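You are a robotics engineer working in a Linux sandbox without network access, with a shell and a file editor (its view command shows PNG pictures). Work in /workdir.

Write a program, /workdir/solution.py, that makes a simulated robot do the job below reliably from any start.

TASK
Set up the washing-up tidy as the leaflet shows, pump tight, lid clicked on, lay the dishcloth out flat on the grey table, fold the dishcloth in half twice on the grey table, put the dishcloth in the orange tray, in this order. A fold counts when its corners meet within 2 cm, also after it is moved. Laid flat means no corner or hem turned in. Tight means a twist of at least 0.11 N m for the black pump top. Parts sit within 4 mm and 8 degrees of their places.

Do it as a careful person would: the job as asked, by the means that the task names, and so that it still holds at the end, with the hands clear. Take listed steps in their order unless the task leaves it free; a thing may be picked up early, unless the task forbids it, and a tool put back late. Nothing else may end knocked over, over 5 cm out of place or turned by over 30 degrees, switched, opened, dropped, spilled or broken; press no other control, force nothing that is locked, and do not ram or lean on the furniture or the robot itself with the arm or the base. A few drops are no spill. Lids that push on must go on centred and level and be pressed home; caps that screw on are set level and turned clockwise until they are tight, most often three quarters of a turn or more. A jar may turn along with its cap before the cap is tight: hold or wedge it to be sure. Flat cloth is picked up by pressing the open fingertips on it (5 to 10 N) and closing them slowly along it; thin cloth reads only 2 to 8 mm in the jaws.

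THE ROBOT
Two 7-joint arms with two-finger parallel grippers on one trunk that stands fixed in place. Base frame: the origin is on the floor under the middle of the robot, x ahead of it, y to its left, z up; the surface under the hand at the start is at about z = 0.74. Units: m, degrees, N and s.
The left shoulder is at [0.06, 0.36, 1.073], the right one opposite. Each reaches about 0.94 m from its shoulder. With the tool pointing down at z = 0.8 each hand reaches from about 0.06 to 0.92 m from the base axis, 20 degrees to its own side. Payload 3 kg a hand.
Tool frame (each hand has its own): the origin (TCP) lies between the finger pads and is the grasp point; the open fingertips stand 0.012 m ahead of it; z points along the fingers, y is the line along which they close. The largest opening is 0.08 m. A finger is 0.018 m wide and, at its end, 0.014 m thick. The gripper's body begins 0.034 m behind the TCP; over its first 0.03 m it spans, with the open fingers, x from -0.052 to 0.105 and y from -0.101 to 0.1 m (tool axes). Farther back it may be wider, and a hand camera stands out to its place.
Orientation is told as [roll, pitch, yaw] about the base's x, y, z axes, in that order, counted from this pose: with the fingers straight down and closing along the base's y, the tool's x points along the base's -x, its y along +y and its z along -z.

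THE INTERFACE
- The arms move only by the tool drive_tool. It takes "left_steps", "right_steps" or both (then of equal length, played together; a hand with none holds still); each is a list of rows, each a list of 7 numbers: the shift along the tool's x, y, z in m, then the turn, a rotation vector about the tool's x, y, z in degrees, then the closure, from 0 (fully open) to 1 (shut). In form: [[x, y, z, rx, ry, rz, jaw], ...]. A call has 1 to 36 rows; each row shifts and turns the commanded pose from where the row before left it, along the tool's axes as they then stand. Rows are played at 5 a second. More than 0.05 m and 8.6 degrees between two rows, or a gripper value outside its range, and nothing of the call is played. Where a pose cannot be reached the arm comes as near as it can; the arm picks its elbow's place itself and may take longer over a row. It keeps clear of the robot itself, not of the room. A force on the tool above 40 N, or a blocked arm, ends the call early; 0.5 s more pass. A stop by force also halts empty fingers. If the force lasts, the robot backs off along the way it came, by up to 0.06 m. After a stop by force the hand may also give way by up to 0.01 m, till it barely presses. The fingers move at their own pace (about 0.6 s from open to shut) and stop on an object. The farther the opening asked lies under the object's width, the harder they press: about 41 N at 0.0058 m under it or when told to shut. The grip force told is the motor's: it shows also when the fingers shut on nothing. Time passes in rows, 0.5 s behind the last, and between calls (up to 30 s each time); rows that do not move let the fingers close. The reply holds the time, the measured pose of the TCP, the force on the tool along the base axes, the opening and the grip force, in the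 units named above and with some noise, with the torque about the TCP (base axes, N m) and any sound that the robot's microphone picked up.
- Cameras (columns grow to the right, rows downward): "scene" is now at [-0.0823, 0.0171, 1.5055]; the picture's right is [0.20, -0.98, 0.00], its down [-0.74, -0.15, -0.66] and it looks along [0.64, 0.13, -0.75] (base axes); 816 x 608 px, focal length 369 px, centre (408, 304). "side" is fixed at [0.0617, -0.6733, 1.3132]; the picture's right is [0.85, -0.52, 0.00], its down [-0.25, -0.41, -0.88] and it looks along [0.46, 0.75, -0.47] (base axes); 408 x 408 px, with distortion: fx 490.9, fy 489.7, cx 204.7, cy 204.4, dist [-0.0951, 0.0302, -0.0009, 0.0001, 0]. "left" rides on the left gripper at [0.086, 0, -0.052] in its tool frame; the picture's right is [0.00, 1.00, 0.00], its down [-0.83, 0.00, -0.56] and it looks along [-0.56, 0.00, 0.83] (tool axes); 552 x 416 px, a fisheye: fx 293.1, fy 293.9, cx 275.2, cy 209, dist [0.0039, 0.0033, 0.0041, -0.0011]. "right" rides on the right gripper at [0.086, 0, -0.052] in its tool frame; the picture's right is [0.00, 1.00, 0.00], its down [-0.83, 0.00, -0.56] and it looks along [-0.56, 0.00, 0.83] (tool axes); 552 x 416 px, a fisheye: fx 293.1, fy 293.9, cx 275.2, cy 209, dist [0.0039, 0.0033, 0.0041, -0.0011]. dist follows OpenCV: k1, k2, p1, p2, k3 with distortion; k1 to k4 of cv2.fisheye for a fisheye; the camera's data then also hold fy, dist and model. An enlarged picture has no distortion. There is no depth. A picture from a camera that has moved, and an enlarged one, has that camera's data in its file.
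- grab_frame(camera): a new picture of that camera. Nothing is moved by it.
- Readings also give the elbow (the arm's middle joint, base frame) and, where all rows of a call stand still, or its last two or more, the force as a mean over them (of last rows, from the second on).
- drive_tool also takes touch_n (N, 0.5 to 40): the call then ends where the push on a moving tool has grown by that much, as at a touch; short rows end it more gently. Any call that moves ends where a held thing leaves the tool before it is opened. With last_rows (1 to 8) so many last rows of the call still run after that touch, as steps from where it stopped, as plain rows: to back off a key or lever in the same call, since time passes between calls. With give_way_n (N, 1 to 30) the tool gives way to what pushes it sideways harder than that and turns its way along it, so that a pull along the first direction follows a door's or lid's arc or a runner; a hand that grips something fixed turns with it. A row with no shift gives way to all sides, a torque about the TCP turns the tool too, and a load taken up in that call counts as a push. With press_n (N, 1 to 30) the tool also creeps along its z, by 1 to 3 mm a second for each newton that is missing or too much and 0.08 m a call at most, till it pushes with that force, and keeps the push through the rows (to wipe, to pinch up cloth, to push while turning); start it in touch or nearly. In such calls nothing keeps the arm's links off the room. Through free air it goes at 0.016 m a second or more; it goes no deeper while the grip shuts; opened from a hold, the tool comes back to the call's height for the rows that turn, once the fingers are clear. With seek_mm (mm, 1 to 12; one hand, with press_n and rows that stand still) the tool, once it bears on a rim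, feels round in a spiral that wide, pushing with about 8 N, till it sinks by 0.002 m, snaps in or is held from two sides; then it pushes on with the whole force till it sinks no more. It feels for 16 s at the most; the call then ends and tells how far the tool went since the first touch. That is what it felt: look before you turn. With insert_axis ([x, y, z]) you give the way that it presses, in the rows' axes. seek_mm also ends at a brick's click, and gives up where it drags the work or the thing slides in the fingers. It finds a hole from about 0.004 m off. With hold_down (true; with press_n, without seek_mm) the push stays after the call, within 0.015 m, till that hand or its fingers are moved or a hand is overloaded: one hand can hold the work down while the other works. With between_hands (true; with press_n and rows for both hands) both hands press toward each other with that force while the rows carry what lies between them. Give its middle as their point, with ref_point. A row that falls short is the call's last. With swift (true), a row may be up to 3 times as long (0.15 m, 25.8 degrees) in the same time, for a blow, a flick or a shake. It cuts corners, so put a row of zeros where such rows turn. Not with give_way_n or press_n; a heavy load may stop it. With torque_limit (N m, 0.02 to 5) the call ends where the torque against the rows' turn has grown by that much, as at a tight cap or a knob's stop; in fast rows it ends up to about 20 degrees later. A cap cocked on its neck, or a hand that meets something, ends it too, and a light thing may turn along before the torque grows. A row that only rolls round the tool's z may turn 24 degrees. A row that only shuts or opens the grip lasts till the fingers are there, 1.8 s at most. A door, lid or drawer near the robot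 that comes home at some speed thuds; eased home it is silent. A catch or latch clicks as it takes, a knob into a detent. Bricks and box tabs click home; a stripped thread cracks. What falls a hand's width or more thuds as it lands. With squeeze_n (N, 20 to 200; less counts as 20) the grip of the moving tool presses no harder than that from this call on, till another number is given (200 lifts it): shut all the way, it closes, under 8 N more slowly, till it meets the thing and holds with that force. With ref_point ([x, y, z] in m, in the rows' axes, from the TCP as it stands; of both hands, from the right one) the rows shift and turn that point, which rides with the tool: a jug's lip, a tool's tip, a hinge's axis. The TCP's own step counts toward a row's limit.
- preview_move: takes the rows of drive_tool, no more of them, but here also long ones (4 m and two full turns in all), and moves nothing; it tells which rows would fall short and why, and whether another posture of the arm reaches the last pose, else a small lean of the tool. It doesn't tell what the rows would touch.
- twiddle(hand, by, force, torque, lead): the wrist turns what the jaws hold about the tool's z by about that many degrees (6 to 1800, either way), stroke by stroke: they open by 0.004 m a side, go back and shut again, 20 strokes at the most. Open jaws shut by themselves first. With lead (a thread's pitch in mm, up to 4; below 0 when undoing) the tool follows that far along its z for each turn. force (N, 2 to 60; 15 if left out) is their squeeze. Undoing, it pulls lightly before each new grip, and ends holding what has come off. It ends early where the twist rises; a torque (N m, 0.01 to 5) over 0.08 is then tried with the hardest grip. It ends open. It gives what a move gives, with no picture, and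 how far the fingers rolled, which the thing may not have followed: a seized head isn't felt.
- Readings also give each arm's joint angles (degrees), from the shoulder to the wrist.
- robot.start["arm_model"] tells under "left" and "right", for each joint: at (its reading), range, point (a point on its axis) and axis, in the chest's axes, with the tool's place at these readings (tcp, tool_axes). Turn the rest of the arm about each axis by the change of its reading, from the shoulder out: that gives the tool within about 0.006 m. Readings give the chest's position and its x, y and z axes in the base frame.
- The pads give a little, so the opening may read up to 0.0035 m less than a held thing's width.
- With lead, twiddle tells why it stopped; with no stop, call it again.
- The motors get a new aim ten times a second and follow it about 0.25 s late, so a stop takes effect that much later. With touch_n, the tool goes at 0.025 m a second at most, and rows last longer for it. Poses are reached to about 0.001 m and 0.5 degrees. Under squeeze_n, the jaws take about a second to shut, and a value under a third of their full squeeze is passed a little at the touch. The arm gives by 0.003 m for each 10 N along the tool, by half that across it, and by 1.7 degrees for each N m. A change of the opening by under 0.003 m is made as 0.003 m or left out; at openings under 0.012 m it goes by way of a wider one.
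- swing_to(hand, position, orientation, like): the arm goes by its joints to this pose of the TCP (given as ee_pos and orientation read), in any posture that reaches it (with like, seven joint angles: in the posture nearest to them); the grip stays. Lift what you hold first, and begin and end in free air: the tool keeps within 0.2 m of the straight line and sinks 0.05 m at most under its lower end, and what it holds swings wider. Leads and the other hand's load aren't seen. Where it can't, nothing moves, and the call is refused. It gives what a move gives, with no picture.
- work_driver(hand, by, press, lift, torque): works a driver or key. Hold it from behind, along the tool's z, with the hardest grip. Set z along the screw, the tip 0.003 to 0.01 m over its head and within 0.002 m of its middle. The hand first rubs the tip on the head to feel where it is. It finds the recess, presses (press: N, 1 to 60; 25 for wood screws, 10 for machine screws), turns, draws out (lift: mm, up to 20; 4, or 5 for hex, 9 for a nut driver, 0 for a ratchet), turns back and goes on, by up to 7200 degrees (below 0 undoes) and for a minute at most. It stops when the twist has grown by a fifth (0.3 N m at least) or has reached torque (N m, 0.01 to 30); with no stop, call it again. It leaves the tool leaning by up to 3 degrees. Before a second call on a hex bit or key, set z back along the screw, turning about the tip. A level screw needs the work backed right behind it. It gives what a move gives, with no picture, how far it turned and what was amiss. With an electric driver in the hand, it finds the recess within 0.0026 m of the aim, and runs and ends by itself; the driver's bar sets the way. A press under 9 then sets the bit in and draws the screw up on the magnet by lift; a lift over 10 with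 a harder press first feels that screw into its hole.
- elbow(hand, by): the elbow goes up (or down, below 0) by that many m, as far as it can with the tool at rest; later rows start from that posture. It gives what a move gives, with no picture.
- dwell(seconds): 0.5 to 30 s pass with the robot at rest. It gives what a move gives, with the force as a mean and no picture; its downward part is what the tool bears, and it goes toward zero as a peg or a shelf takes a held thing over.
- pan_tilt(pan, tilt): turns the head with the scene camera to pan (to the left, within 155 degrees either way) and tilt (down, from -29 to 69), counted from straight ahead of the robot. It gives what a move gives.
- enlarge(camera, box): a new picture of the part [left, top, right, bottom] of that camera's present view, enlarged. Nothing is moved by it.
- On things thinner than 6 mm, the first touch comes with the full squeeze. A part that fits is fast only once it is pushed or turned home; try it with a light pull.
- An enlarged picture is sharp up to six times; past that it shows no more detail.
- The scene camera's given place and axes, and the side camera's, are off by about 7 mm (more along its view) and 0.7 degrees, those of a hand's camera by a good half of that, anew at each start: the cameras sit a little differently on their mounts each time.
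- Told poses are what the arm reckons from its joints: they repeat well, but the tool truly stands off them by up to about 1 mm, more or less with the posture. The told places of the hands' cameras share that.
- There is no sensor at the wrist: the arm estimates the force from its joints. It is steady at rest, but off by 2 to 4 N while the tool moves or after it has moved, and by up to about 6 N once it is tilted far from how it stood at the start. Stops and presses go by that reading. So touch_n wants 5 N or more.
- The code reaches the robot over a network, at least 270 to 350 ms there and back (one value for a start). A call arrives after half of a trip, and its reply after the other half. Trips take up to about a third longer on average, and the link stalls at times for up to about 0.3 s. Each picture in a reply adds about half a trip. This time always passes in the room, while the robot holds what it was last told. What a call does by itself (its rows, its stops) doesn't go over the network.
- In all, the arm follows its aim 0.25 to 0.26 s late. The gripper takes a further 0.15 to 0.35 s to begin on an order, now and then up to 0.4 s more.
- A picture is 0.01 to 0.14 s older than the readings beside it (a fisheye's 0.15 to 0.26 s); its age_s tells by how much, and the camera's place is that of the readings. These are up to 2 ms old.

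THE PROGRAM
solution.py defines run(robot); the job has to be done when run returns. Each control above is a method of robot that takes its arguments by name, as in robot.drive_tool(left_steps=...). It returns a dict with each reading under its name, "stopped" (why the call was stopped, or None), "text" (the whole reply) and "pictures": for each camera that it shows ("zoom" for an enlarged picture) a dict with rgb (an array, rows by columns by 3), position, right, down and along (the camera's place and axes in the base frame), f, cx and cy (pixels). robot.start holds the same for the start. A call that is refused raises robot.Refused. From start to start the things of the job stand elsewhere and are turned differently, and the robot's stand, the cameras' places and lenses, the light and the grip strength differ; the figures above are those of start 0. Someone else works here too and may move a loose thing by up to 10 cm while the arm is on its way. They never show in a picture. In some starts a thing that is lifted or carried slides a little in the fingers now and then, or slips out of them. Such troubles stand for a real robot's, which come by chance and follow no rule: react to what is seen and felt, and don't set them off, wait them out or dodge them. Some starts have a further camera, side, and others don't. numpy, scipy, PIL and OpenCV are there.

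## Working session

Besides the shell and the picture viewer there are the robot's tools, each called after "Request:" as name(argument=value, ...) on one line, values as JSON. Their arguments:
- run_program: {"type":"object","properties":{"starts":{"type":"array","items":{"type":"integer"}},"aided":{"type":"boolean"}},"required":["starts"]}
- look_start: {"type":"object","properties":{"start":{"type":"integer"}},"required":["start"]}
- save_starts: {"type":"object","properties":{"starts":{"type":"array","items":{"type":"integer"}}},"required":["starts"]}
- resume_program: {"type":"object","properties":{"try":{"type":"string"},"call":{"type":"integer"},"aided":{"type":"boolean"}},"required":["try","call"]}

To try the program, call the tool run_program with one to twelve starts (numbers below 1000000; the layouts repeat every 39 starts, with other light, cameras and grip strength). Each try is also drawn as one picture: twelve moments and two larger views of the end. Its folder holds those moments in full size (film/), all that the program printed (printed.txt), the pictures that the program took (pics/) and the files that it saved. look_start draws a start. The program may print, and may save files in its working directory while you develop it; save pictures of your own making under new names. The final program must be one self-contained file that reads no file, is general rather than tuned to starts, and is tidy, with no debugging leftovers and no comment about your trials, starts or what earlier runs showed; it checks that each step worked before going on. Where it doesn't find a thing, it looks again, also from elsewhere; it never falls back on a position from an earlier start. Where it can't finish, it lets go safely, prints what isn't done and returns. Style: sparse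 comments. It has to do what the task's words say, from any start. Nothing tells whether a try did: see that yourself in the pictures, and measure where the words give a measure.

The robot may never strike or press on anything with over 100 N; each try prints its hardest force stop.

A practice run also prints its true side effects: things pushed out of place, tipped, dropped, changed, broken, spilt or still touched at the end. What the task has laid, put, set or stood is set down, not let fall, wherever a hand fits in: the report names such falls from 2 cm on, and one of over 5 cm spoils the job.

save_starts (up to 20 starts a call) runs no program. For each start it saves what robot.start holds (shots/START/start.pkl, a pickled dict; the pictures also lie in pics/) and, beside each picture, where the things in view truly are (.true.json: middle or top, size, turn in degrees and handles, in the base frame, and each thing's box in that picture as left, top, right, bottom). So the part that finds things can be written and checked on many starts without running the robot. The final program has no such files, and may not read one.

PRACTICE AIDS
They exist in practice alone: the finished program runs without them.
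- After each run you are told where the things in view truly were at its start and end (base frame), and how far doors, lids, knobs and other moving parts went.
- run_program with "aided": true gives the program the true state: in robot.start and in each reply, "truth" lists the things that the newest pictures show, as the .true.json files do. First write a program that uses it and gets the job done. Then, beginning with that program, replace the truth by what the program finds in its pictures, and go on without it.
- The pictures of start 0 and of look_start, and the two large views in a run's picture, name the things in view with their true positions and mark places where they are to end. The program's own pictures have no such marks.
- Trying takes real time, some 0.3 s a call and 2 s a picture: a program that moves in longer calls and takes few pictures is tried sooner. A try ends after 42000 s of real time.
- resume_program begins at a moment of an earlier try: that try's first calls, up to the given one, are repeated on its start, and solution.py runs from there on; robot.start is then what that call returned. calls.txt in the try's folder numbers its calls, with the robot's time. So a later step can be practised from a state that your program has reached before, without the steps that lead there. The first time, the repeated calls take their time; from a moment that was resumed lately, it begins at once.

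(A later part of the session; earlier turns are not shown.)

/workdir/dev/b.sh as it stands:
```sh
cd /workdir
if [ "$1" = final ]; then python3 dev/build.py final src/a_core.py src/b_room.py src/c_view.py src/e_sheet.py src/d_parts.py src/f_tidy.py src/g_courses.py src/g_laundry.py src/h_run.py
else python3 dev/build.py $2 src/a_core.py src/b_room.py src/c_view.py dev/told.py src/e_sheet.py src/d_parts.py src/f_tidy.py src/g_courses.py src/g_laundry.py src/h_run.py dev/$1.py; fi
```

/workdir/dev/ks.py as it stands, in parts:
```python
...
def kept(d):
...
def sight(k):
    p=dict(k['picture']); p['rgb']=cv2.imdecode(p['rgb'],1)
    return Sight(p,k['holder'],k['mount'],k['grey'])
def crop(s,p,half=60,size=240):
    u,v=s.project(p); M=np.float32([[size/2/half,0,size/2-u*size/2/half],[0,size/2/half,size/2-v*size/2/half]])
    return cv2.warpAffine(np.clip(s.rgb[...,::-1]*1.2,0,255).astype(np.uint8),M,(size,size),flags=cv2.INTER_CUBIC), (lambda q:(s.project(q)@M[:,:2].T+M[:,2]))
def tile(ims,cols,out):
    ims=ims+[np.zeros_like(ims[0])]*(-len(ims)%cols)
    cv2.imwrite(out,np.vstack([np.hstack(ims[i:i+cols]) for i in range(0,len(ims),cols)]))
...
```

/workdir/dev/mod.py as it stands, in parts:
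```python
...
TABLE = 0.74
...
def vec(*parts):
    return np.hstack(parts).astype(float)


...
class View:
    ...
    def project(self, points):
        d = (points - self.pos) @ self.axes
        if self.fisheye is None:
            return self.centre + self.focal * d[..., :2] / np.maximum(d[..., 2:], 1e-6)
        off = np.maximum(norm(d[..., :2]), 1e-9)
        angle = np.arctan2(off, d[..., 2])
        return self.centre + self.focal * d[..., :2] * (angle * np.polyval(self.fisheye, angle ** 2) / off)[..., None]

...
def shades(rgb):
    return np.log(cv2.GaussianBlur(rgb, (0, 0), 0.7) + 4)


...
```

```bash
cd /workdir; cat src/g_laundry.py
```

```text
# ---------------------------------------------------------------- the dishcloth

# How to pinch a corner: how far inside it, at what angle to its bisector, and from what opening.
Nip = namedtuple('Nip', 'depth angle opening')
NIPS = [Nip(0.031, 90, 0.046), Nip(0.02, 0, 0.036), Nip(0.026, 90, 0.056)]
FLIPS = (-90, 90)
HEM_GRIP, CORNER_GRIP = 0.018, 0.026
SCOOPED = 9  # steps in a scoop


def pressing(pos, closing, gap):
    return [Mark(pos + 0.034 * UP, closing, 0, gap, 0.025), Mark(pos + 0.0135 * UP, closing, 0, gap, 0.005)]


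def pinching(pos, closing, gap):
    way = pressing(pos, closing, gap)
    return way + [way[1]._replace(gap=0.014, pace=0.0023), way[1]._replace(gap=0, pace=0.03), Mark(pos + 0.03 * UP, closing, 0, 0, 0.01)]


def stroking(corner, inward, closing):
    """Skims outward over a corner, which turns back what stands up there, and pats it down."""
    way = [(0.1, 0.05, 0.04), (0.095, 0.02, 0.015), (0.06, 0.0175, 0.015), (0.012, 0.0175, 0.01), (0.012, 0.013, 0.002), (0.012, 0.05, 0.02)]
    return [Mark(corner + inset * inward + height * UP, closing, 0, 0, pace) for inset, height, pace in way]


def dropping(pos, closing, side):
    low = at_height(pos, TABLE + 0.024)
    return [Mark(low, closing, 0, gap, 0.01) for gap in (0, 0.014, 0.046)] + [Mark(low + (0.02, 0.02 * side, 0.09), closing, 0, 0.046, 0.02)]


def scooping(tip, front, depth, tilt):
    """The lower finger goes under cloth that overhangs the table, turns it up and waits there for the other finger."""
    sine, cosine, overhang = np.sin(np.radians(tilt)), np.cos(np.radians(tilt)), front - tip[0]
    outside, under, top = -overhang - 0.008, min(depth * sine + 0.002 - 0.87 * overhang, -0.003), depth + 0.004 - overhang
    sunk = min(0.027, 0.078 * sine - 0.014)
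    fingertip = [(outside, 0.025, 0.078, 0.025), (outside, -0.4 * sunk, 0.078, 0.012), (outside + 0.6 * sunk * sine, -sunk, 0.078, 0.006),
                 (under, -sunk, 0.078, 0.012), (under, -0.01, 0.078, 0.005), (0.6 * under + 0.4 * top, 0.002, 0.078, 0.005),
                 (top, 0.014, 0.06, 0.005), (top, 0.014, 0.014, 0.005), (top, 0.014, 0, 0.03)]
    return [Mark(vec(front + x, tip[1], TABLE + z) + gap / 2 * vec(cosine, 0, sine) - 0.012 * vec(sine, 0, -cosine), 0, tilt, gap, pace)
            for x, z, gap, pace in fingertip]


def landing(goal, tilt, side):
    """Lays a scooped hem down on `goal` and sweeps the rear finger over it."""
    end = goal + (0.012 * np.sin(np.radians(tilt)) - 0.028, 0, 0.028)
    return [Mark(end, 0, -tilt, gap, 0.015) for gap in (0, 0.014, 0.022)] + [
        Mark(end + (0.04, 0, 0.004), 0, -0.8 * tilt, 0.022, 0.012), Mark(end + (0.04, 0.02 * side, 0.08), 0, -0.3 * tilt, 0.022, 0.02)]


def paging(tip, goal, tilt, end_tilt):
    """Carries a scooped hem over to the far one like a page."""
    arc = [(0.14, 0.25, tilt), (0.325, 0.375, 0.6 * tilt), (0.5, 0.41, 0), (0.675, 0.36, -0.6 * end_tilt), (0.81, 0.24, -end_tilt)]
    return [Mark(tip + share * (goal - tip) + height * norm(goal - tip) * UP, 0, angle, 0, 0.02) for share, height, angle in arc]


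def stowing(start, goal, turn, tilt, end_tilt):
    """Lifts the packet by its corner and trails it down so that this corner ends on `goal`."""
    lifted, over = start + (0.13, 0, 0.22), goal + 0.21 * heading(turn) + 0.25 * UP
    way = [Mark(start + (0.04, 0, 0.08), 0, tilt, 0, 0.025)] + [Mark(lifted + s * (over - lifted), s * turn, 15, 0, 0.025) for s in (0, 0.5, 1)]
    trail = [(0.2, 0.2, 0), (0.13, 0.14, 0), (0.07, 0.085, 0), (0.024, 0.04, 0), (0.024, 0.04, 0.014), (0.024, 0.042, 0.026),
             (-0.02, 0.055, 0.026), (-0.02, 0.12, 0.026)]
    return way + [Mark(goal + reach * heading(turn) + height * UP, turn, end_tilt, gap, 0.015) for reach, height, gap in trail]


class Laundry:
    """Lays the dishcloth flat, folds it and puts it in the tray, which is slid out of the way meanwhile."""

    def __init__(self, body, room, eyes):
        self.body, self.room, self.eyes, self.crew = body, room, eyes, Crew(body, room)
        self.front, self.near = room.front, min(room.front + 0.027, 0.46)
        self.lane = np.clip(room.wall - 0.609, -0.025, 0.02 if self.front > 0.27 else 0.005)
        self.middle = vec(self.front + 0.2, self.lane, TABLE)
        self.centre = room.cloth[:, :3].mean(0)
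        # A table close to the robot leaves less room for a tilted hand.
        self.tilt, self.overhang, self.behind = (35, 0.019, 0.05) if self.front > 0.27 else (20, 0.013, 0.035)
        self.home, self.rounds, self.fumbles = None, iter(range(45)), 0

    def work(self):
        self.home = self.eyes.find_tray()
        for attempt in range(3):
            try:
                self.make_room()
                quad = self.lay_flat()
                for step in (self.fold, self.fold, self.stow):
                    quad = np.roll(self.check_shape(self.insist(step, quad)), 1, 0)
                tray = self.room.things['tray']
                if (np.abs((quad - tray.pos) @ tray.axes) > np.array(BOXES['tray']) / 2).any():
                    raise Trouble('the dishcloth is not in the tray')
                return
            except Trouble as trouble:
                log('TROUBLE', trouble)  #DEV
                self.withdraw()
                if attempt == 2:
                    self.move_tray(self.home)
                    raise trouble

    def insist(self, step, quad):
        """Repeats a step that fails, for as long as the cloth keeps its shape."""
        self.quad = quad
        for _ in range(3):
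            try:
                return step(self.quad)
            except Trouble as trouble:
                log('TROUBLE', trouble)  #DEV
                self.withdraw()
                seen = self.look()
                if self.pull_in(seen):
                    seen = self.look()
                self.quad = matched(seen.quad(), self.quad)
                if np.abs(sides_of(self.quad) - sides_of(quad)).max() > 0.01:
                    raise trouble
        raise Trouble('the dishcloth cannot be gripped')

    def withdraw(self):
        """Lowers what is still held over the table, lets go and lifts the hands."""
        holding = [hand for hand in self.crew.hands if hand.jaw == 1 and hand.gap > 0.001 and hand.pos[2] > TABLE + 0.06]
        if holding:
            self.body.play({hand: hand.path(vec(self.front + 0.27, hand.pos[1], TABLE + 0.05), step=1, count=20) for hand in holding})
        for hand in self.crew.hands:
            if hand.pos[2] < TABLE + 0.06 or hand in holding:
                hand.set_gap(max(hand.gap, 0.03))
                hand.move(at_height(hand.pos, max(hand.pos[2], TABLE + 0.1)))

    def look(self):
        seen = self.eyes.find_cloth(at_height(self.centre, TABLE))
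        self.centre = at_height(seen.centre, TABLE)
        return seen

    def make_room(self):
        """Gets the cloth off the tray and the tray to the back of the table."""
        parked = upright((min(self.front + 0.55, 0.94), self.room.wall - 0.789, TABLE), 90)
        for _ in range(3):
            seen, tray = self.look(), self.room.things['tray']
            inside = solids_of('tray', tray)[0](seen.grid[seen.mask > 0] + 0.008 * UP) < -0.004
            if inside.mean() < 0.003:
                break
            if inside.mean() > 0.25:
                self.drag_out(self.centre + 0.004 * UP)
            else:
                self.slide(self.centre, self.centre + 0.08 * LEFT)
        self.move_tray(parked)

    def move_tray(self, goal):
        """Slides the tray by its near rim, sideways at the front of the table and lengthwise along the counter."""
        crew, hand = self.crew, self.body.right
        for _ in range(5):
            tray = self.eyes.find_tray()
            ahead = [max((sign * pose.axes[:, 1] for sign in (1, -1)), key=lambda a: a[0]) for pose in (tray, goal)]
            (start, end), yaws = (pose.pos - 0.1185 * a + 0.02 * UP for pose, a in zip((tray, goal), ahead)), bearing(np.array(ahead))
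            if norm(tray.pos - goal.pos) < 0.012 and abs(yaws[1] - yaws[0]) < 6:
                return
            back = int(end[0] > start[0])
            bend = vec(min(start[0], end[0]), (start, end)[back][1], end[2]), yaws[back]
            way = lambda pos, yaw: [
                Mark(start + 0.03 * UP, yaws[0], 0, 0.03, 0.025), Mark(start, yaws[0], 0, 0.03, 0.01), Mark(start, yaws[0], 0, 0, 0.03),
                Mark(*bend, 0, 0, 0.02), Mark(pos, yaw, 0, 0, 0.025), Mark(pos, yaw, 0, 0.03, 0.03), Mark(pos + 0.1 * UP, yaw, 0, 0.03, 0.03)]
            courses = [Course(cost + abs(lean) / 10, steps_of(hand, way(*stop), flip, lean), stop)
                       for cost, stop in ((0, (end, yaws[1])), (8, bend)) for flip in FLIPS for lean in (0, -8, 8, -16, 16)]
            plan = crew.alone(lambda _: courses, 'tray', hands=[hand])
            crew.arrive(plan)
            if crew.perform(plan, 1, 2, touch_n=8) or crew.perform(plan, 2, 3) or hand.gap < 0.001:
                crew.back_out(plan)
            else:
                crew.perform(plan, 3)
                pos, yaw = plan[hand].tag
                self.room.things['tray'] = upright(at_height(pos, TABLE) + 0.1185 * heading(yaw), yaw + 90)
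        raise Trouble('the tray does not go where it should')

    def slide(self, start, end, turn=0.0, gap=0.07):
        """Drags the cloth under the fingertips."""
        def courses(hand):
            way = lambda closing: pressing(start, closing, gap) + [
                Mark(start + share * (end - start) + height * UP, closing + share * turn, 0, gap, 0.012)
                for share, height in ((0.33, 0.0135), (0.67, 0.0135), (1, 0.0135), (1, 0.07))]
            return [Course(0, steps_of(hand, way(closing), 90), closing) for closing in range(-180, 180, 30)]

        log('SLIDE', start[:2].round(3), end[:2].round(3), round(turn)); mark(start, end)  #DEV
        plan = self.crew.alone(courses)
        self.crew.arrive(plan)
        self.crew.bear(plan, 4, None)
        self.centre = self.centre + (end - start) * (gap > 0)

    def pull_in(self, seen):
        """Slides the cloth onto the table if it hangs over the edge; gives whether it did."""
        overhangs = seen.edge[:, 0].min() < self.front + 0.003
        if overhangs:
            start = vec(max(self.centre[0], self.front + 0.04), self.centre[1:])
            self.slide(start, start + 0.05 * AHEAD)
        return overhangs

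    def drag_out(self, pos):
        """Picks the cloth up with one hand and trails it over the free part of the table."""
        stops = [pos + 0.3 * UP, self.middle + (-0.1, 0, 0.33), self.middle + (0.13, 0, 0.04)]

        def courses(hand):
            way = lambda closing: pinching(pos, closing, 0.056) + [Mark(p, closing, 0, 0, 0.03) for p in stops] + dropping(stops[-1], closing, 0)
            return [Course(0, steps_of(hand, way(closing), 90), closing) for closing in range(-180, 180, 30)]

        log('DRAG OUT'); mark(pos, text='drag out')  #DEV
        plan = self.crew.alone(courses, 'tray')
        self.crew.arrive(plan)
        self.crew.bear(plan, 8, 4)
        self.crew.check_grip(plan, 0.0012, 0.03)
        self.crew.perform(plan, 4)
        self.centre = self.middle

    def lay_flat(self):
        """Spreads the cloth by two corners, then turns it over and smooths it till it is quite flat."""
        tugs, misses, shares, smoothed, swivelled, passes = 0, 0, [], False, False, 0.9
        for _ in self.rounds:
            seen = self.look()
            try:
                if self.pull_in(seen):
                    continue
                if seen.share > 0.95 and not smoothed:
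                    smoothed = True
                    self.smooth(seen.quad(), (2, 1), (3, 0))
                    continue
                flat = shares and seen.share > 0.9 and seen.flaw() < passes
                if flat and sides_of(seen.quad())[0] < CLOTH.mean():
                    return seen.quad()
                gaining = len(shares) < (4 if seen.share > 0.9 else 2) or seen.share > max(shares) + 0.03
                if flat or not gaining and not swivelled and seen.share > 0.75:
                    shares, smoothed, swivelled = [0] if flat else [], False, True
                    self.swivel(seen.quad())
                elif gaining and misses < 3 and seen.share > 0.55 and np.diff(seen.near_side()) > 0.19:
                    smoothed = False
                    self.turn_over(seen)
                    misses, shares, passes = 0, shares + [seen.share], max(passes + 0.1 * (seen.share > 0.9), 1)
                elif seen.share < 0.45 and tugs < 2 and self.tug(seen):
                    tugs += 1
                else:
                    self.spread(seen, misses)
                    tugs, misses, shares, smoothed, swivelled = 0, 0, [], False, False
            except Trouble as trouble:
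                log('TROUBLE', trouble)  #DEV
                tugs, misses = 0, misses + 1
                self.withdraw()
        raise Trouble('the dishcloth does not lie flat')

    def swivel(self, quad):
        """Gives the cloth a quarter turn, with the hands on two opposite corners if they can."""
        centre, end = quad.mean(0), self.middle + 0.02 * AHEAD
        log('SWIVEL'); mark(text='swivel')  #DEV
        for quarter, corners in ((90, quad[[3, 1]]), (-90, quad[[0, 2]])):
            turn = quarter + 90 - bearing(quad[0] - quad[1])

            def courses(hand):
                arm = 0.65 * (corners[int(hand.side < 0)] - centre)
                way = lambda closing: pressing(centre + arm, closing, 0.03) + [
                    Mark(centre + min(2 * s, 1) * (end - centre) + spin(s * turn * UP) @ arm + height * UP, closing + s * turn, 0, 0.03, 0.012)
                    for s, height in [(n / 8, 0.0135) for n in range(1, 9)] + [(1, 0.07)]]
                return [Course(0, steps_of(hand, way(closing), 90), closing) for closing in range(-180, 180, 30)]

            try:
                plan = self.crew.together(courses)
            except Trouble:
                continue
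            self.crew.arrive(plan)
            self.centre = end
            return self.crew.bear(plan, 4, None)
        self.slide(centre, end, 90)

    def smooth(self, quad, *groups):
        inward = unit(unit(np.roll(quad, 1, 0) - quad) + unit(np.roll(quad, -1, 0) - quad))
        log('SMOOTH'); mark(text='smooth')  #DEV
        for group in groups:
            way = lambda closing: sum((stroking(quad[i], inward[i], closing) for i in group), [])
            plan = self.crew.alone(lambda hand: [Course(0, steps_of(hand, way(closing), 90), closing) for closing in range(-180, 180, 30)])
            self.crew.arrive(plan)
            self.crew.perform(plan, 1)

    def tug(self, seen):
        """Draws out the less clear end of the likeliest hem; gives whether there was need."""
        for first, second in seen.hems()[:1]:
            tip, chord = max(first, second, key=lambda tip: tip.misfit), first.pos - second.pos
            start = at_height(tip.pos, TABLE) + 0.016 * heading(tip.inward)
            end = start + 0.06 * unit(unit(start - self.centre) + 0.5 * unit(np.cross(chord, UP)))
            if (tip.misfit > 0.2 or norm(chord) < 0.17) and min(start[0], end[0]) > self.front + 0.03:
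                log('TUG %.2f %.2f' % (first.misfit, second.misfit)); mark(first.pos, second.pos, text='tug')  #DEV
                try:
                    self.slide(start, end, gap=0)
                except Trouble:
                    return False
                return True
        return False

    def laying(self, y, drop):
        """Places for a held hem, from which what hangs below it is drawn over the table's edge onto its top."""
        back, end = self.front - self.behind, self.near + drop
        ramp = np.linspace((back, y, TABLE + drop - 0.045), (end - 0.04, y, TABLE + 0.051), 5)
        return [vec(back, y, TABLE + drop + 0.05), *ramp, vec(end, y, TABLE + 0.036)]

    def spread(self, seen, misses):
        """Hangs the cloth from the likeliest hem and lays it down."""
        hems = [hem for hem in seen.hems() if min(tip.pos[0] for tip in hem) > self.front + 0.008][:3]
        first = misses // len(NIPS) % max(len(hems), 1)
        for tips in hems[first:] + hems[:first]:
            for away in (True, False):
                ends = tips if away else tips[::-1]
                if abs(wrap(90 - bearing(ends[0].pos - ends[1].pos))) < 115:
                    try:
                        plan, steps = self.plan_spread(dict(zip(self.crew.hands, ends)), NIPS[misses % len(NIPS)], away)
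                    except Trouble:
                        continue
                    log('SPREAD', 'away' if away else 'toward', ['%.2f' % t.misfit for t in ends], 'nip', misses % 3); mark(*(t.pos for t in ends), text='spread')  #DEV
                    return self.hang_and_lay(plan, steps, 0.0065 + 0.0007 * misses)
            if self.present(*tips):
                return
        tip = min(seen.tips(), key=lambda tip: tip.misfit, default=None)
        self.drag_out(at_height(tip.pos, TABLE) + 0.03 * heading(tip.inward) if tip and misses % 2 == 0 else self.centre)

    def present(self, left, right):
        """Slides the cloth so that these tips lie side by side at its back; gives whether there was need."""
        turn, end = wrap(90 - bearing(left.pos - right.pos)), self.middle + 0.02 * AHEAD
        end[1] -= (spin(turn * UP) @ ((left.pos + right.pos) / 2 - self.centre))[1]
        needed = abs(turn) > 20 or norm(end - self.centre) > 0.05
        if needed:
            self.slide(self.centre, end, np.clip(turn, -90, 90))
        return needed

    def plan_spread(self, tips, nip, away):
        """Gives a plan, and a function for its steps once the span between the hands is known."""
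        places = {hand: at_height(tip.pos, TABLE) + nip.depth * heading(tip.inward) for hand, tip in tips.items()}
        bar = places[self.body.left] - places[self.body.right]
        swing, low = wrap(90 - bearing(bar)), places[self.body.right] + bar / 2 + 0.07 * UP
        top = vec(np.clip(low[0] - 0.1 * away, max(self.front + 0.1, 0.42), 0.62), self.lane, TABLE + 0.37)

        def steps(hand, style, span, drop=0.305):
            (flip, skew, lean, end_lean), inward = style, tips[hand].inward
            start, arm = inward + nip.angle + skew, hand.side * unit(bar) * max(0.46 * norm(bar), 0.1)
            turn = swing + wrap((180 + 45 * hand.side if away else -45 * hand.side) - inward - swing) - skew
            way = pinching(places[hand], start, nip.opening)
            way += [Mark(low + s * (top - low) + spin(s * swing * UP) @ arm, start + s * turn, 0, 0, 0.045 if s else 0.01) for s in np.linspace(0, 1, 7)]
            way += [Mark(top + hand.side * span / 2 * LEFT, start + turn, 0, 0, 0.0035)]
            way += [Mark(pos, start + turn, 0, 0, 0.03) for pos in self.laying(self.lane + hand.side * span / 2, drop)]
            way += dropping(way[-1].pos, start + turn, hand.side)
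            return steps_of(hand, way, flip, np.interp(range(len(way)), [5, 11], [lean, end_lean]))

        leans = [(0, 0), (0, -15), (0, 15), (-15, 0), (15, 0), (-15, -15), (15, 15), (-25, -15), (25, 15)]
        styles = [(flip, skew, *lean) for flip in FLIPS for skew in (0, -20, 20) for lean in leans]
        courses = lambda hand: [Course(abs(s[1]) / 15 + abs(s[2]) / 15 + abs(s[3]) / 30, steps(hand, s, 0.196) + steps(hand, s, 0.28, 0.25)[12:], s)
                                for s in styles]
        return self.crew.together(courses), steps

    def hang_and_lay(self, plan, steps, thickest):
        crew, (left, right) = self.crew, self.crew.hands
        crew.arrive(plan)
        crew.bear(plan, 8, 4)
        crew.check_grip(plan, 0.0012, thickest)
        crew.perform(plan, 4, 5)
        if crew.perform(plan, 5, 6, **({'touch_n': 7} if norm(left.pos - right.pos) < 0.2 else {})):
            crew.back_out(plan)
            raise Trouble('the two grips are too close along the cloth')
        crew.perform(plan, 6, 12)
        if min(left.gap, right.gap) > 0.0008 and norm(left.pos - right.pos) < 0.32:
            crew.play({hand: steps(hand, course.tag, 0.33)[12:13] for hand, course in plan.items()}, touch_n=5)
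        span = max(norm(left.pos - right.pos) - 0.004, 0.196)
        log('   SPAN %.3f' % span, left.gap, right.gap)  #DEV
        crew.play({hand: steps(hand, course.tag, span, CLOTH[int(span < 0.26)] - 0.025)[13:] for hand, course in plan.items()})
        self.centre = self.middle

    def offer(self, quad, count, y, overhang):
        """Slides the cloth till its first one or two corners hang over the table's edge; gives its corners."""
        goal = vec(self.front - overhang, y, TABLE)
        for _ in range(4):
            turn = -bearing(quad[2] - quad[0] if count == 1 else np.cross(quad[0] - quad[1], UP))
            centre, point = quad.mean(0), quad[:count].mean(0)
            told_offer(quad, count, goal)  #DEV
            if np.abs(quad[:count, 0] - goal[0]).max() < 0.006 and abs(point[1] - y) < 0.015 and abs(turn) < 8:
                return quad
            end = goal + spin(turn * UP) @ (centre - point)
            self.slide(centre, end + 0.003 * unit(end - centre), turn)
            meant = end + (quad - centre) @ spin(turn * UP).T
            self.quad = quad = matched(self.look().quad(), meant)
            # What droops shows less overhang than it has.
            droops = quad[:count, 0] < self.front - 0.003
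            quad[:count, 0] = np.where(droops, np.minimum(quad, meant)[:count, 0], quad[:count, 0])
        raise Trouble('the dishcloth does not slide to the edge of the table')

    def scoop(self, plan, least):
        crew = self.crew
        crew.arrive(plan)
        if crew.perform(plan, 1, 2, touch_n=10) or crew.perform(plan, 2, 4, touch_n=10):
            crew.back_out(plan)
            raise Trouble('a finger has met something at the edge of the table')
        crew.perform(plan, 4, SCOOPED)
        self.fumbles += 1
        crew.check_grip(plan, least, 0.012)
        self.fumbles = 0

    def half_span(self, hem):
        """Half the distance between the grips on a hem; they move inward after a miss, as a curled corner slips off the finger."""
        return max(hem / 2 - 0.025 - 0.02 * min(self.fumbles, 2), 0.065)

    def carry_hem(self, courses):
        """Scoops with both hands and goes on, by a new plan if an arm has put its elbow elsewhere."""
        plan = self.crew.together(courses)
        self.scoop(plan, 0.0012)
        if all(abs(hand.q[2] - course.station.q[2]) < 20 for hand, course in plan.items()):
            return self.crew.perform(plan, SCOOPED)
        log('   REPLAN')  #DEV
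        rest = lambda hand: [c._replace(steps=c.steps[SCOOPED:]) for c in courses(hand) if c.tag[0] == plan[hand].tag[0]]
        self.crew.perform(self.crew.together(rest, from_here=True), 0)

    def hem_courses(self, hand, tip, goal, arc, care=0.0):
        """Courses that scoop the hem at `tip`, follow arc(end tilt) and land it on `goal`."""
        ways = {tilt: scooping(tip, self.front, HEM_GRIP, self.tilt) + arc(tilt) + landing(goal, tilt, hand.side) for tilt in (25, 12, 0)}
        leans = [(lean, lean - hand.side * more) for lean in (0, -9, 9, -17, 17, -25, 25) for more in (0, 11)]
        return [Course(np.abs(lean).sum() / 30 + care * abs(lean[0]) + (25 - tilt) / 10, steps_of(hand, way, flip, np.interp(range(len(way)), [10, 12], lean)), (flip, lean, tilt))
                for tilt, way in ways.items() for flip in FLIPS for lean in leans]

    def turn_over(self, seen):
        """Hangs the cloth from its near hem and lays it down again."""
        quad = seen.quad()
        ends, length = seen.near_side(), CLOTH[int(sides_of(quad)[0] < 0.295)]
        reach = ends.mean() + vec(-1, 1) * self.half_span(ends[1] - ends[0])
        log('TURN OVER', reach.round(3), length); mark(text='turn over')  #DEV
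        quad = self.offer(quad, 2, self.lane, self.overhang)
        tips = dict(zip(self.crew.hands, quad[0] + reach[:, None] * unit(quad[1] - quad[0])))

        def courses(hand):
            stops = self.laying(tips[hand][1], length - 0.023)[:-1]
            arc = lambda tilt: [Mark(tips[hand] + (0.035, 0, 0.14), 0, self.tilt / 2, 0, 0.025)] + [
                Mark(pos, 0, -share * tilt, 0, 0.03) for pos, share in zip(stops, (0, 0, 0.2, 0.5, 0.8, 1))]
            return self.hem_courses(hand, tips[hand], vec(self.near + length, tips[hand][1], TABLE), arc)

        self.carry_hem(courses)
        self.centre = self.middle

    def fold(self, quad):
        """Folds the side from the first to the second corner onto the one opposite; gives where the corners should then be."""
        log('FOLD'); mark(text='fold')  #DEV
        allowance, layers, loose = (vec(0.004, 0.001, 0), 2, (2, 3)) if sides_of(quad)[0] > 0.22 else (vec(0, 0.004, 0), 4, (3,))
        if self.fumbles and layers == 2:
            self.smooth(quad, (0, 1))
        quad = self.offer(quad, 2, self.lane, self.overhang)
        near, far, half = quad[:2], quad[:1:-1], self.half_span(sides_of(quad)[0])

        def courses(hand):
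            tip = near.mean(0) + hand.side * half * unit(near[0] - near[1])
            goal = far.mean(0) + hand.side * (half + 0.002) * unit(far[0] - far[1]) + allowance
            return self.hem_courses(hand, tip, goal, lambda tilt: paging(tip, goal, self.tilt, tilt), 0.1)

        self.carry_hem(courses)
        folded = np.vstack([(near + far) / 2, quad[2:]])
        with suppress(Trouble):
            self.smooth(folded + 0.0011 * layers * UP, loose)
        return folded

    def check_shape(self, model):
        """The cloth's corners, if it has the model's shape."""
        self.centre = model.mean(0)
        seen = self.look()
        quad = matched(seen.quad(), model)
        errors = sides_of(quad) - sides_of(model)
        log('   SHAPE sides', np.round(sides_of(quad) * 1000), 'errors', np.round(errors * 1000), 'moved', np.round((quad - model)[:, :2] * 1000).tolist(), 'fill %.2f' % (seen.share * CLOTH.prod() / np.prod(sides_of(quad)) ** 0.5))  #DEV
        if np.abs(errors).max() > 0.018:
            raise Trouble('the corners of the dishcloth do not meet')
        return quad

    def stow(self, quad):
        """Takes the packet by its first corner, where all four of the cloth's lie, and lays it in the tray."""
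        log('STOW'); mark(text='stow')  #DEV
        shape = (quad - quad[0]) @ spin(-bearing(quad[2] - quad[0]) * UP).T
        others = solids_of('tray', self.home) + self.room.solids('cloth', 'tray')[1:]
        ys = self.lane + np.arange(-0.04, 0.2, 0.01)
        rooms = np.array([clearance(others, balls(np.linspace(shape, np.roll(shape, 1, 0), 8).reshape(-1, 3) + (self.front - 0.027, y, TABLE + 0.01))) for y in ys])
        quad = self.offer(quad, 1, ys[np.minimum(rooms, 0.04).argmax()], 0.008 + self.overhang)
        self.move_tray(self.home)
        return self.lay_in(quad)

    def lay_in(self, quad):
        tray, sides = self.room.things['tray'], quad[[1, 3]] - quad[0]
        turns = [wrap(bearing(sign * tray.axes[:, 1]) - bearing(max(sides, key=norm))) for sign in (1, -1)]
        models = {turn: tray.pos + (quad - quad.mean(0)) @ spin(turn * UP).T for turn in turns}
        starts = {tilt: scooping(quad[0], self.front, CORNER_GRIP, tilt) for tilt in (self.tilt, self.tilt - 5)}
        ways = [(abs(turn) / 90 + (self.tilt - tilt) / 3 + (35 - end_tilt) / 10, start + stowing(start[-1].pos, models[turn][0], turn, tilt, end_tilt), turn)
                for turn in turns for tilt, start in starts.items() for end_tilt in (35, 20, 5)]
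        plan = self.crew.alone(lambda hand: [Course(cost + abs(lean) / 15, steps_of(hand, way, flip, np.interp(range(len(way)), [9, 12], [0, lean])), turn)
                                             for cost, way, turn in ways for flip in FLIPS for lean in (0, -12, 12, -24, 24)], 'tray')
        self.scoop(plan, 0.0035)
        self.crew.perform(plan, SCOOPED)
        return models[next(iter(plan.values())).tag]
```

```bash
cd /workdir; cp -r src /tmp/src_038; cat src/e_sheet.py; cat dev/z13.py; cat dev/ks.py; cat dev/z11.py; cat dev/r_mix.py
```

```text
# ---------------------------------------------------------------- seeing the cloth

# The cloth's own frame has x along a short hem and y along a long one; corners are numbered anticlockwise.
CLOTH = vec(0.275, 0.33)
CORNERS = np.array([(0, 0), (1, 0), (1, 1), (0, 1)]) * CLOTH
Tip = namedtuple('Tip', 'pos inward fill misfit')


def soft(depth):
    return np.clip(depth / 0.003 + 0.5, 0, 1)


def plaid(points):
    """Greenness of the cloth at points of its own frame: 1 in the checks, 0 beside it."""
    inside = soft(CLOTH / 2 - np.abs(points - CLOTH / 2)).prod(-1)
    check = soft(np.abs(wrap(points - (0.002, 0.0313), vec(0.0346, 0.0341))) - 0.0037).prod(-1)
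    return (inside * (0.26 + 0.74 * check)).astype(np.float32)


def patch(number, along, inward):
    """The pattern on a grid that is counted from one of the corners."""
    return plaid(CORNERS[number] + along[:, None, None] * heading(90 * number)[:2] + inward[:, None] * heading(90 * number + 90)[:2])


def sides_of(quad):
    return norm(np.roll(quad, -1, 0) - quad)


def matched(quad, model):
    """The same corners, in the order of the model's."""
    return min((np.roll(quad, n, 0) for n in range(4)), key=lambda q: norm(q - q.mean(0) - model + model.mean(0)).sum())


class Outline:
    """The cloth as seen from above, in a level picture of 1 mm pixels."""
    STEP = 0.001

    def __init__(self, view, centre):
        self.grid = ground_grid(at_height(centre, TABLE + 0.003), 0.3, self.STEP)
        self.image = view.sample(self.grid)  #DEV
        red, green, blue = np.log(cv2.GaussianBlur(view.sample(self.grid), (0, 0), 0.9) + 6).transpose(2, 0, 1)
        tint, warmth = green - (red + blue) / 2, green - red
        grey = (np.abs(tint - 0.015) < 0.05) & (np.abs(warmth) < 0.25) & (green > 3.5)
        if grey.any():
            tint, warmth = tint - np.median(tint[grey]), warmth - np.median(warmth[grey])
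        checks = cv2.morphologyEx(((tint > 0.17) & (warmth > 0.15)).astype(np.uint8), cv2.MORPH_OPEN, disc(1))
        if checks.sum() < 2000:
            raise Trouble('the dishcloth is not in view')
        mask = cv2.dilate(checks, disc(10)) & (tint > 0.05) & (warmth > 0.03)
        mask = cv2.morphologyEx(cv2.morphologyEx(mask, cv2.MORPH_CLOSE, disc(4)), cv2.MORPH_OPEN, disc(2))
        contour = max(cv2.findContours(mask, cv2.RETR_EXTERNAL, cv2.CHAIN_APPROX_NONE)[0], key=cv2.contourArea)
        self.mask = cv2.drawContours(np.zeros_like(mask), [contour], 0, 1, -1)
        self.green = (np.clip(tint / np.median(tint[checks > 0]), 0, 1) * cv2.dilate(self.mask, disc(3))).astype(np.float32)
        self.index = contour[:, 0, 1], contour[:, 0, 0]
        self.edge = self.grid[self.index]
        self.share = self.mask.sum() * self.STEP ** 2 / CLOTH.prod()
        self.centre = self.grid[self.mask > 0].mean(0)
        self.whole = view.shows(self.edge) and 0 < contour.min() and contour.max() < len(mask) - 1

    def at(self, points):
        pixels = ((self.grid[0, 0] - points) / self.STEP).astype(np.float32)
        return cv2.remap(self.green, pixels[..., 1], pixels[..., 0], cv2.INTER_LINEAR)

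    def spheres(self):
        return balls(self.grid[::25, ::25][self.mask[::25, ::25] > 0] + 0.008 * UP, 0.02)

    def corner(self, pos, inward):
        """How unlike a corner of the cloth this place is, and the place and bisector that fit best."""
        line, search = np.arange(-10, 53) * self.STEP, np.arange(-20, 59) * self.STEP
        weight = (1 / (1 + (np.hypot(*np.meshgrid(line, line)) / 0.05) ** 4)).astype(np.float32)
        patches = [patch(number, line, line) for number in range(4)]
        found = []
        for angle in inward + np.arange(-24, 25, 3):
            a, b = heading(angle - 45), heading(angle + 45)
            seen = self.at(pos + search[:, None, None] * a + search[None, :, None] * b)
            for pattern in patches + [p.T.copy() for p in patches]:
                misfit, _, (j, i), _ = cv2.minMaxLoc(cv2.matchTemplate(seen, pattern, cv2.TM_SQDIFF, mask=weight))
                found.append((np.sqrt(max(misfit, 0) / (weight ** 2).sum()), pos + (search[i] - line[0]) * a + (search[j] - line[0]) * b, angle))
        return min(found, key=lambda f: f[0])

    def tips(self):
        kernel = disc(20).astype(np.float32)
        fill = cv2.filter2D(self.mask.astype(np.float32), -1, kernel / kernel.sum())[self.index]
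        tips = []
        for i in np.flatnonzero((fill <= ndimage.minimum_filter1d(fill, 31, mode='wrap')) & (fill < 0.44)):
            pos = self.edge[i]
            if all(norm(pos - tip.pos) > 0.015 for tip in tips):
                inward = bearing(self.grid[(self.mask > 0) & (norm(self.grid - pos) < 0.025)].mean(0) - pos)
                misfit, *fitted = self.corner(pos, inward)
                tips.append(Tip(*(fitted if misfit < 0.2 else (pos, inward)), fill[i], misfit))
        return tips

    def border(self):
        """The outline in even steps, anticlockwise, with its direction and how unlike a hem the cloth is there."""
        smooth = ndimage.gaussian_filter1d(self.edge, 4, axis=0, mode='wrap')
        smooth = smooth[::1 if np.cross(smooth, np.roll(smooth, -1, 0))[:, 2].sum() > 0 else -1]
        along = np.r_[0, np.cumsum(norm(np.diff(smooth, axis=0)))]
        line = np.stack([np.interp(np.arange(0, along[-1], self.STEP), along, c) for c in smooth.T], -1)
        ahead = unit(ndimage.gaussian_filter1d(line, 7, axis=0, order=1, mode='wrap'))
        strip = line[:, None] + np.arange(-11, 44)[:, None] * self.STEP * np.cross(UP, ahead)[:, None]
        seen = self.at(np.pad(strip, ((20, 19), (0, 0), (0, 0)), mode='wrap'))
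        patterns = [patch(number, np.arange(first, first + 40) * self.STEP, np.arange(-6, 38) * self.STEP) for number in range(4) for first in range(100, 134, 2)]
        misfit = np.min([cv2.matchTemplate(seen, pattern, cv2.TM_SQDIFF).min(1) for pattern in patterns], 0)
        return line, ahead, np.sqrt(np.maximum(misfit, 0) / patterns[0].size)

    def hems(self):
        """Pairs of tips, clockwise, that may be the two ends of one hem, the likeliest first."""
        tips, (line, ahead, misfit) = self.tips(), self.border()
        places = np.array([norm(line - tip.pos).argmin() for tip in tips])
        dents = np.maximum(wrap(bearing(ahead) - bearing(np.roll(ahead, -1, 0))), 0) / 100
        pairs = []
        for first, place in zip(tips, places):
            steps = (places - place) % len(line)
            for second, count in zip(tips, steps):
                if 150 < count < 380 and norm(first.pos - second.pos) > 0.125:
                    arc = np.arange(place + 20, place + count - 20) % len(line)
                    kinks = sum(0.44 - tip.fill for tip, n in zip(tips, steps) if 15 < n < count - 15)
                    ends = np.sort([(tip.misfit, tip.fill) for tip in (first, second)], 0) * [(3, 3), (5, 22)]
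                    score = 13 - ends.sum() - 12 * np.minimum(misfit[arc], 0.3).mean() - dents[arc].sum() - 3 * kinks - 0.023 * max(250 - count, 0)
                    pairs.append((score, second, first))
        return [pair[1:] for pair in sorted(pairs, key=lambda pair: -pair[0])]

    def quad(self):
        """Where straight lines fitted to the four sides meet: near left, near right, far right, far left."""
        rect = cv2.boxPoints(cv2.minAreaRect((self.edge[:, :2] * 1000).astype(np.float32))) / 1000
        lines = []
        for a, b in zip(rect, np.roll(rect, -1, 0)):
            along = unit(b - a)
            out = vec(along[1], -along[0])
            s, d = (self.edge[:, :2] - a) @ along / norm(b - a), (self.edge[:, :2] - a) @ out
            side = (s > 0.15) & (s < 0.85) & (np.abs(d) < 0.04)
            slope, offset = np.polyfit(s[side], d[side], 1) if side.sum() > 20 else (0, 0)
            lines.append((a + offset * out, b - a + slope * out))
        quad = np.array([vec(p + u * np.linalg.solve(np.c_[u, -v], q - p)[0], TABLE) for (p, u), (q, v) in zip(lines, lines[1:] + lines[:1])])
        quad = quad[np.argsort(bearing(quad - quad.mean(0)))]
        return np.roll(quad, -(np.roll(quad, -1, 0) - quad)[:, 1].argmin(), 0)

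    def near_side(self):
        """The quad, narrowed to where its near side really is straight."""
        quad = self.quad()
        along = unit(quad[1] - quad[0])
        offsets = self.edge - quad[0]
        reach = (offsets @ along)[np.abs(offsets @ np.cross(UP, along)) < 0.008]
        return np.clip([reach.min(initial=1), reach.max(initial=0)], 0, sides_of(quad)[0])

    def flaw(self):
        """The worst of the signs that the cloth is not flat, each as a share of what passes."""
        quad, (line, _, misfit) = self.quad(), self.border()
        inward = bearing(unit(np.roll(quad, 1, 0) - quad) + unit(np.roll(quad, -1, 0) - quad))
        signs = [(1 - self.share) / 0.05, np.abs(np.sort(sides_of(quad)) - np.repeat(CLOTH, 2)).max() / 0.008,
                 misfit[norm(line[:, None] - quad).min(1) > 0.035].max() / 0.23, *(self.corner(*c)[0] / 0.15 for c in zip(quad, inward))]
        log('   flaws', np.round(signs, 2), np.round(sides_of(quad) * 1000))  #DEV
        return max(signs)
from ks import *
K=[k for k in kept('/workdir/runs/038_start174')]
print([(k['n'],k['wide']) for k in K])
S=[sight(k) for k in K[1:4]]; t=K[-1]['truth']['brush']['centre']; p=upright(vec(t[0],t[1],TABLE))
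print(settle('brush',S,p,0.004), [round(settle('brush',[s],p,0.004)[1],2) for s in S])
c=vec(0.29+.23,0.5475-.25,TABLE)
print([q.pos.round(3) for q in scan('brush',S,c,0.29,np.eye(3)[None])])
tile([crop(sight(k),p.pos+0.03*UP,50,300)[0] for k in K[1:7]],6,'/tmp/a.png')
"""Kept sights."""
import sys; sys.path.insert(0,'/workdir/dev')
import pickle, glob, numpy as np, cv2, mod
from mod import *
def kept(d):
    out=[]
    with open(d+'/sights.pkl','rb') as f:
        while True:
            try: out.append(pickle.load(f))
            except EOFError: break
    m=out[-1]['mount']
    for k in out: k['mount']=m; k['dir']=d
    return out
def sight(k):
    p=dict(k['picture']); p['rgb']=cv2.imdecode(p['rgb'],1)
    return Sight(p,k['holder'],k['mount'],k['grey'])
def crop(s,p,half=60,size=240):
    u,v=s.project(p); M=np.float32([[size/2/half,0,size/2-u*size/2/half],[0,size/2/half,size/2-v*size/2/half]])
    return cv2.warpAffine(np.clip(s.rgb[...,::-1]*1.2,0,255).astype(np.uint8),M,(size,size),flags=cv2.INTER_CUBIC), (lambda q:(s.project(q)@M[:,:2].T+M[:,2]))
def tile(ims,cols,out):
    ims=ims+[np.zeros_like(ims[0])]*(-len(ims)%cols)
    cv2.imwrite(out,np.vstack([np.hstack(ims[i:i+cols]) for i in range(0,len(ims),cols)]))
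DIRS=sorted(glob.glob('/workdir/runs/032_start*'))
"""The opening survey on kept sights."""
from ks import *
import time
mod.log=lambda *a:None
class B: left=None
for d in (DIRS+sorted(glob.glob('/workdir/runs/033_start*')))[int(sys.argv[1])::2]:
    K=kept(d); ks=K[1:4]; room=Room(); room.front,room.wall=K[1]['edges']; centre=vec(room.front+0.23,room.wall-0.25,TABLE)
    for k in ks: k['mount']=np.zeros(6)
    e=Eyes(B,room); S=[sight(k) for k in ks]; out={}; t0=time.time(); names=['base','bottle','dish','tin','lid','block','brush','pump']
    def told(name,pose,fit,guess=None):
        c=np.array(ks[-1]['truth'][name]['centre']); p=on(pose,(0.0085,0,0.045)) if name=='pump' else pose.pos
        out[name]='%s %.2f/%.0f'%(name[:3],fit,1000*norm((p-c)[:2]))
    mod.told=told
    l0=e.find_parts(S,names,centre); e.calibrate(S); lost=e.find_parts(S,names,centre)
    print(d[-4:],l0,lost,' '.join(out.values()),'%.0fs'%(time.time()-t0),flush=True)
_look = Eyes.look
def look(self, wide=False):
    got = {}
    call = self.body.call
    def spy(control, **a):
        got['r'] = call(control, **a); return got['r']
    self.body.call = spy
    try: sight = _look(self, wide)
    finally: del self.body.call
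    if _LOG.get('keep') and 'runs' in os.getcwd():
        p = dict(got['r']['pictures']['left' if wide else 'zoom']); p['rgb'] = cv2.imencode('.png', np.asarray(p['rgb'], np.uint8))[1]
        with open('sights.pkl', 'ab') as f:
            pickle.dump(dict(tag=_LOG['keep'], n=_LOG['n'], wide=wide, picture=p, holder=self.hand.axes, tcp=self.hand.pos, gap=self.hand.gap, mount=self.mount, grey=self.grey,
                             truth={NAMES.get(k, k): v for k, v in _LOG['truth'].items()}, things={k: tuple(v) for k, v in self.room.things.items()},
                             edges=(self.room.front, self.room.wall), fitted=list(self.room.fitted), load=self.hand.load), f)
    return sight
Eyes.look = look
def topple(tidy, name, grip, origin, random):
    hand, room = tidy.hand, tidy.room
    solids, options = room.solids()[1:], []
    for k in range(150):
        yaw = random.uniform(0, 360); foot = origin.pos + random.normal(0, 0.02 + k / 3000, 3) * (1, 1, 0)
        if foot[0] < room.front + 0.09 or clearance(solids, spheres_of(name, toppled(name, foot + ROUND[name][-1][-1] / 2 * heading(yaw), yaw))) < 0.008: continue
        for roll in range(0, 360, 90):
            pose = Pose(at_height(foot, TABLE + ROUND[name][0][0] * np.sin(np.radians(55))), spin(yaw * UP) @ spin([0, 55, 0]) @ spin(roll * UP))
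            options.append((*tool_on(pose, grip), k / 50, yaw))
    station = hand.swing(hand.stations(options, room.solids(), OPEN, 0.1), room.solids())
    tidy.lower(station.pos, 0.008); hand.set_gap(OPEN); tidy.origin, hand.load = None, np.zeros((0, 4))
    hand.move(station.above)
    log('TOPPLED', name, 'toward', round(station.tag))
    return station.tag
_run, _pick = run, Tidy.pick
def pick(self, name, stations, width):
    origin = self.room.things[name]
    grip = _pick(self, name, stations, width)
    if name in _LOG.get('topple', []) and not lies(origin):
        _LOG['topple'].remove(name)
        topple(self, name, grip, origin, np.random.default_rng(start_no()))
        raise Trouble('toppled ' + name)
    return grip
Tidy.pick = pick
def run(robot):
    n = start_no(); _LOG['keep'] = 'x'
    _LOG['cap'] = 2200; _LOG['cloth first'] = range(1000, 2000)
    if 2000 <= n < 3000:
        _LOG['topple'] = [['bottle', 'tin'], ['brush', 'tin'], ['bottle', 'brush']][n % 3]; Laundry.work = lambda self: None
    if 1000 <= n < 2000: Tidy.work = lambda self: None
    try: _run(robot)
    except TimeoutError: log('FAILED cap'); print('cap')
    C, op, top = true_cloth()
    print('corners apart %.0f mm, open %.2f' % (1000 * norm(C[:, None] - C).max(), op))
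```

```bash
cd /workdir; sh dev/b.sh r_mix mod; ls -d runs/*/sights.pkl | awk -F'[/_]' '{print $2}' | sort | uniq -c; cat > dev/z14.py <<'E'
from ks import *
K=[k for k in kept('/workdir/runs/038_start174')]
t=K[-1]['truth']; ims=[]
for k in K[1:4]:
    s=sight(k); p=vec(t['brush']['centre'][0],t['brush']['centre'][1],TABLE+0.03)
    im,f=crop(s,p,45,270); ims.append(im)
    shade=shades(s.rgb)-s.grey; red,_,blue=np.moveaxis(cv2.GaussianBlur(shade-shade[...,1:2],(0,0),1),-1,0)
    u,v=s.project(p); M=np.float32([[3,0,135-u*3],[0,3,135-v*3]])
    for m in (s.maps['wood'],np.clip((red-blue+0.1)/0.6,0,1),s.maps['red']):
        ims.append(cv2.cvtColor((cv2.warpAffine(m.astype(np.float32),M,(270,270))*255).astype(np.uint8),cv2.COLOR_GRAY2BGR))
tile(ims,4,'/tmp/a.png')
E
cd dev; python3 z14.py
```

```text
     12 032
     12 033
     12 034
     12 035
     12 038Traceback (most recent call last):
  File "/workdir/dev/z14.py", line 7, in <module>
    shade=shades(s.rgb)-s.grey; red,_,blue=np.moveaxis(cv2.GaussianBlur(shade-shade[...,1:2],(0,0),1),-1,0)
                        ^^^^^^
AttributeError: 'Sight' object has no attribute 'grey'
```

View /tmp/a.png

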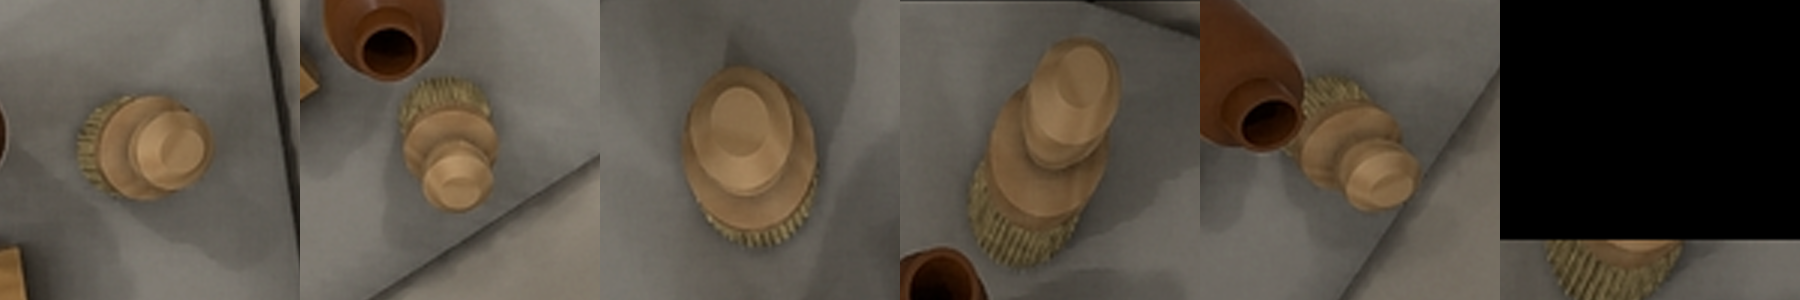

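```bash
cd /workdir/dev; sed -i "s/-s.grey;/-k['grey'];/" z14.py; python3 z14.py
```

```text
(no output)
```

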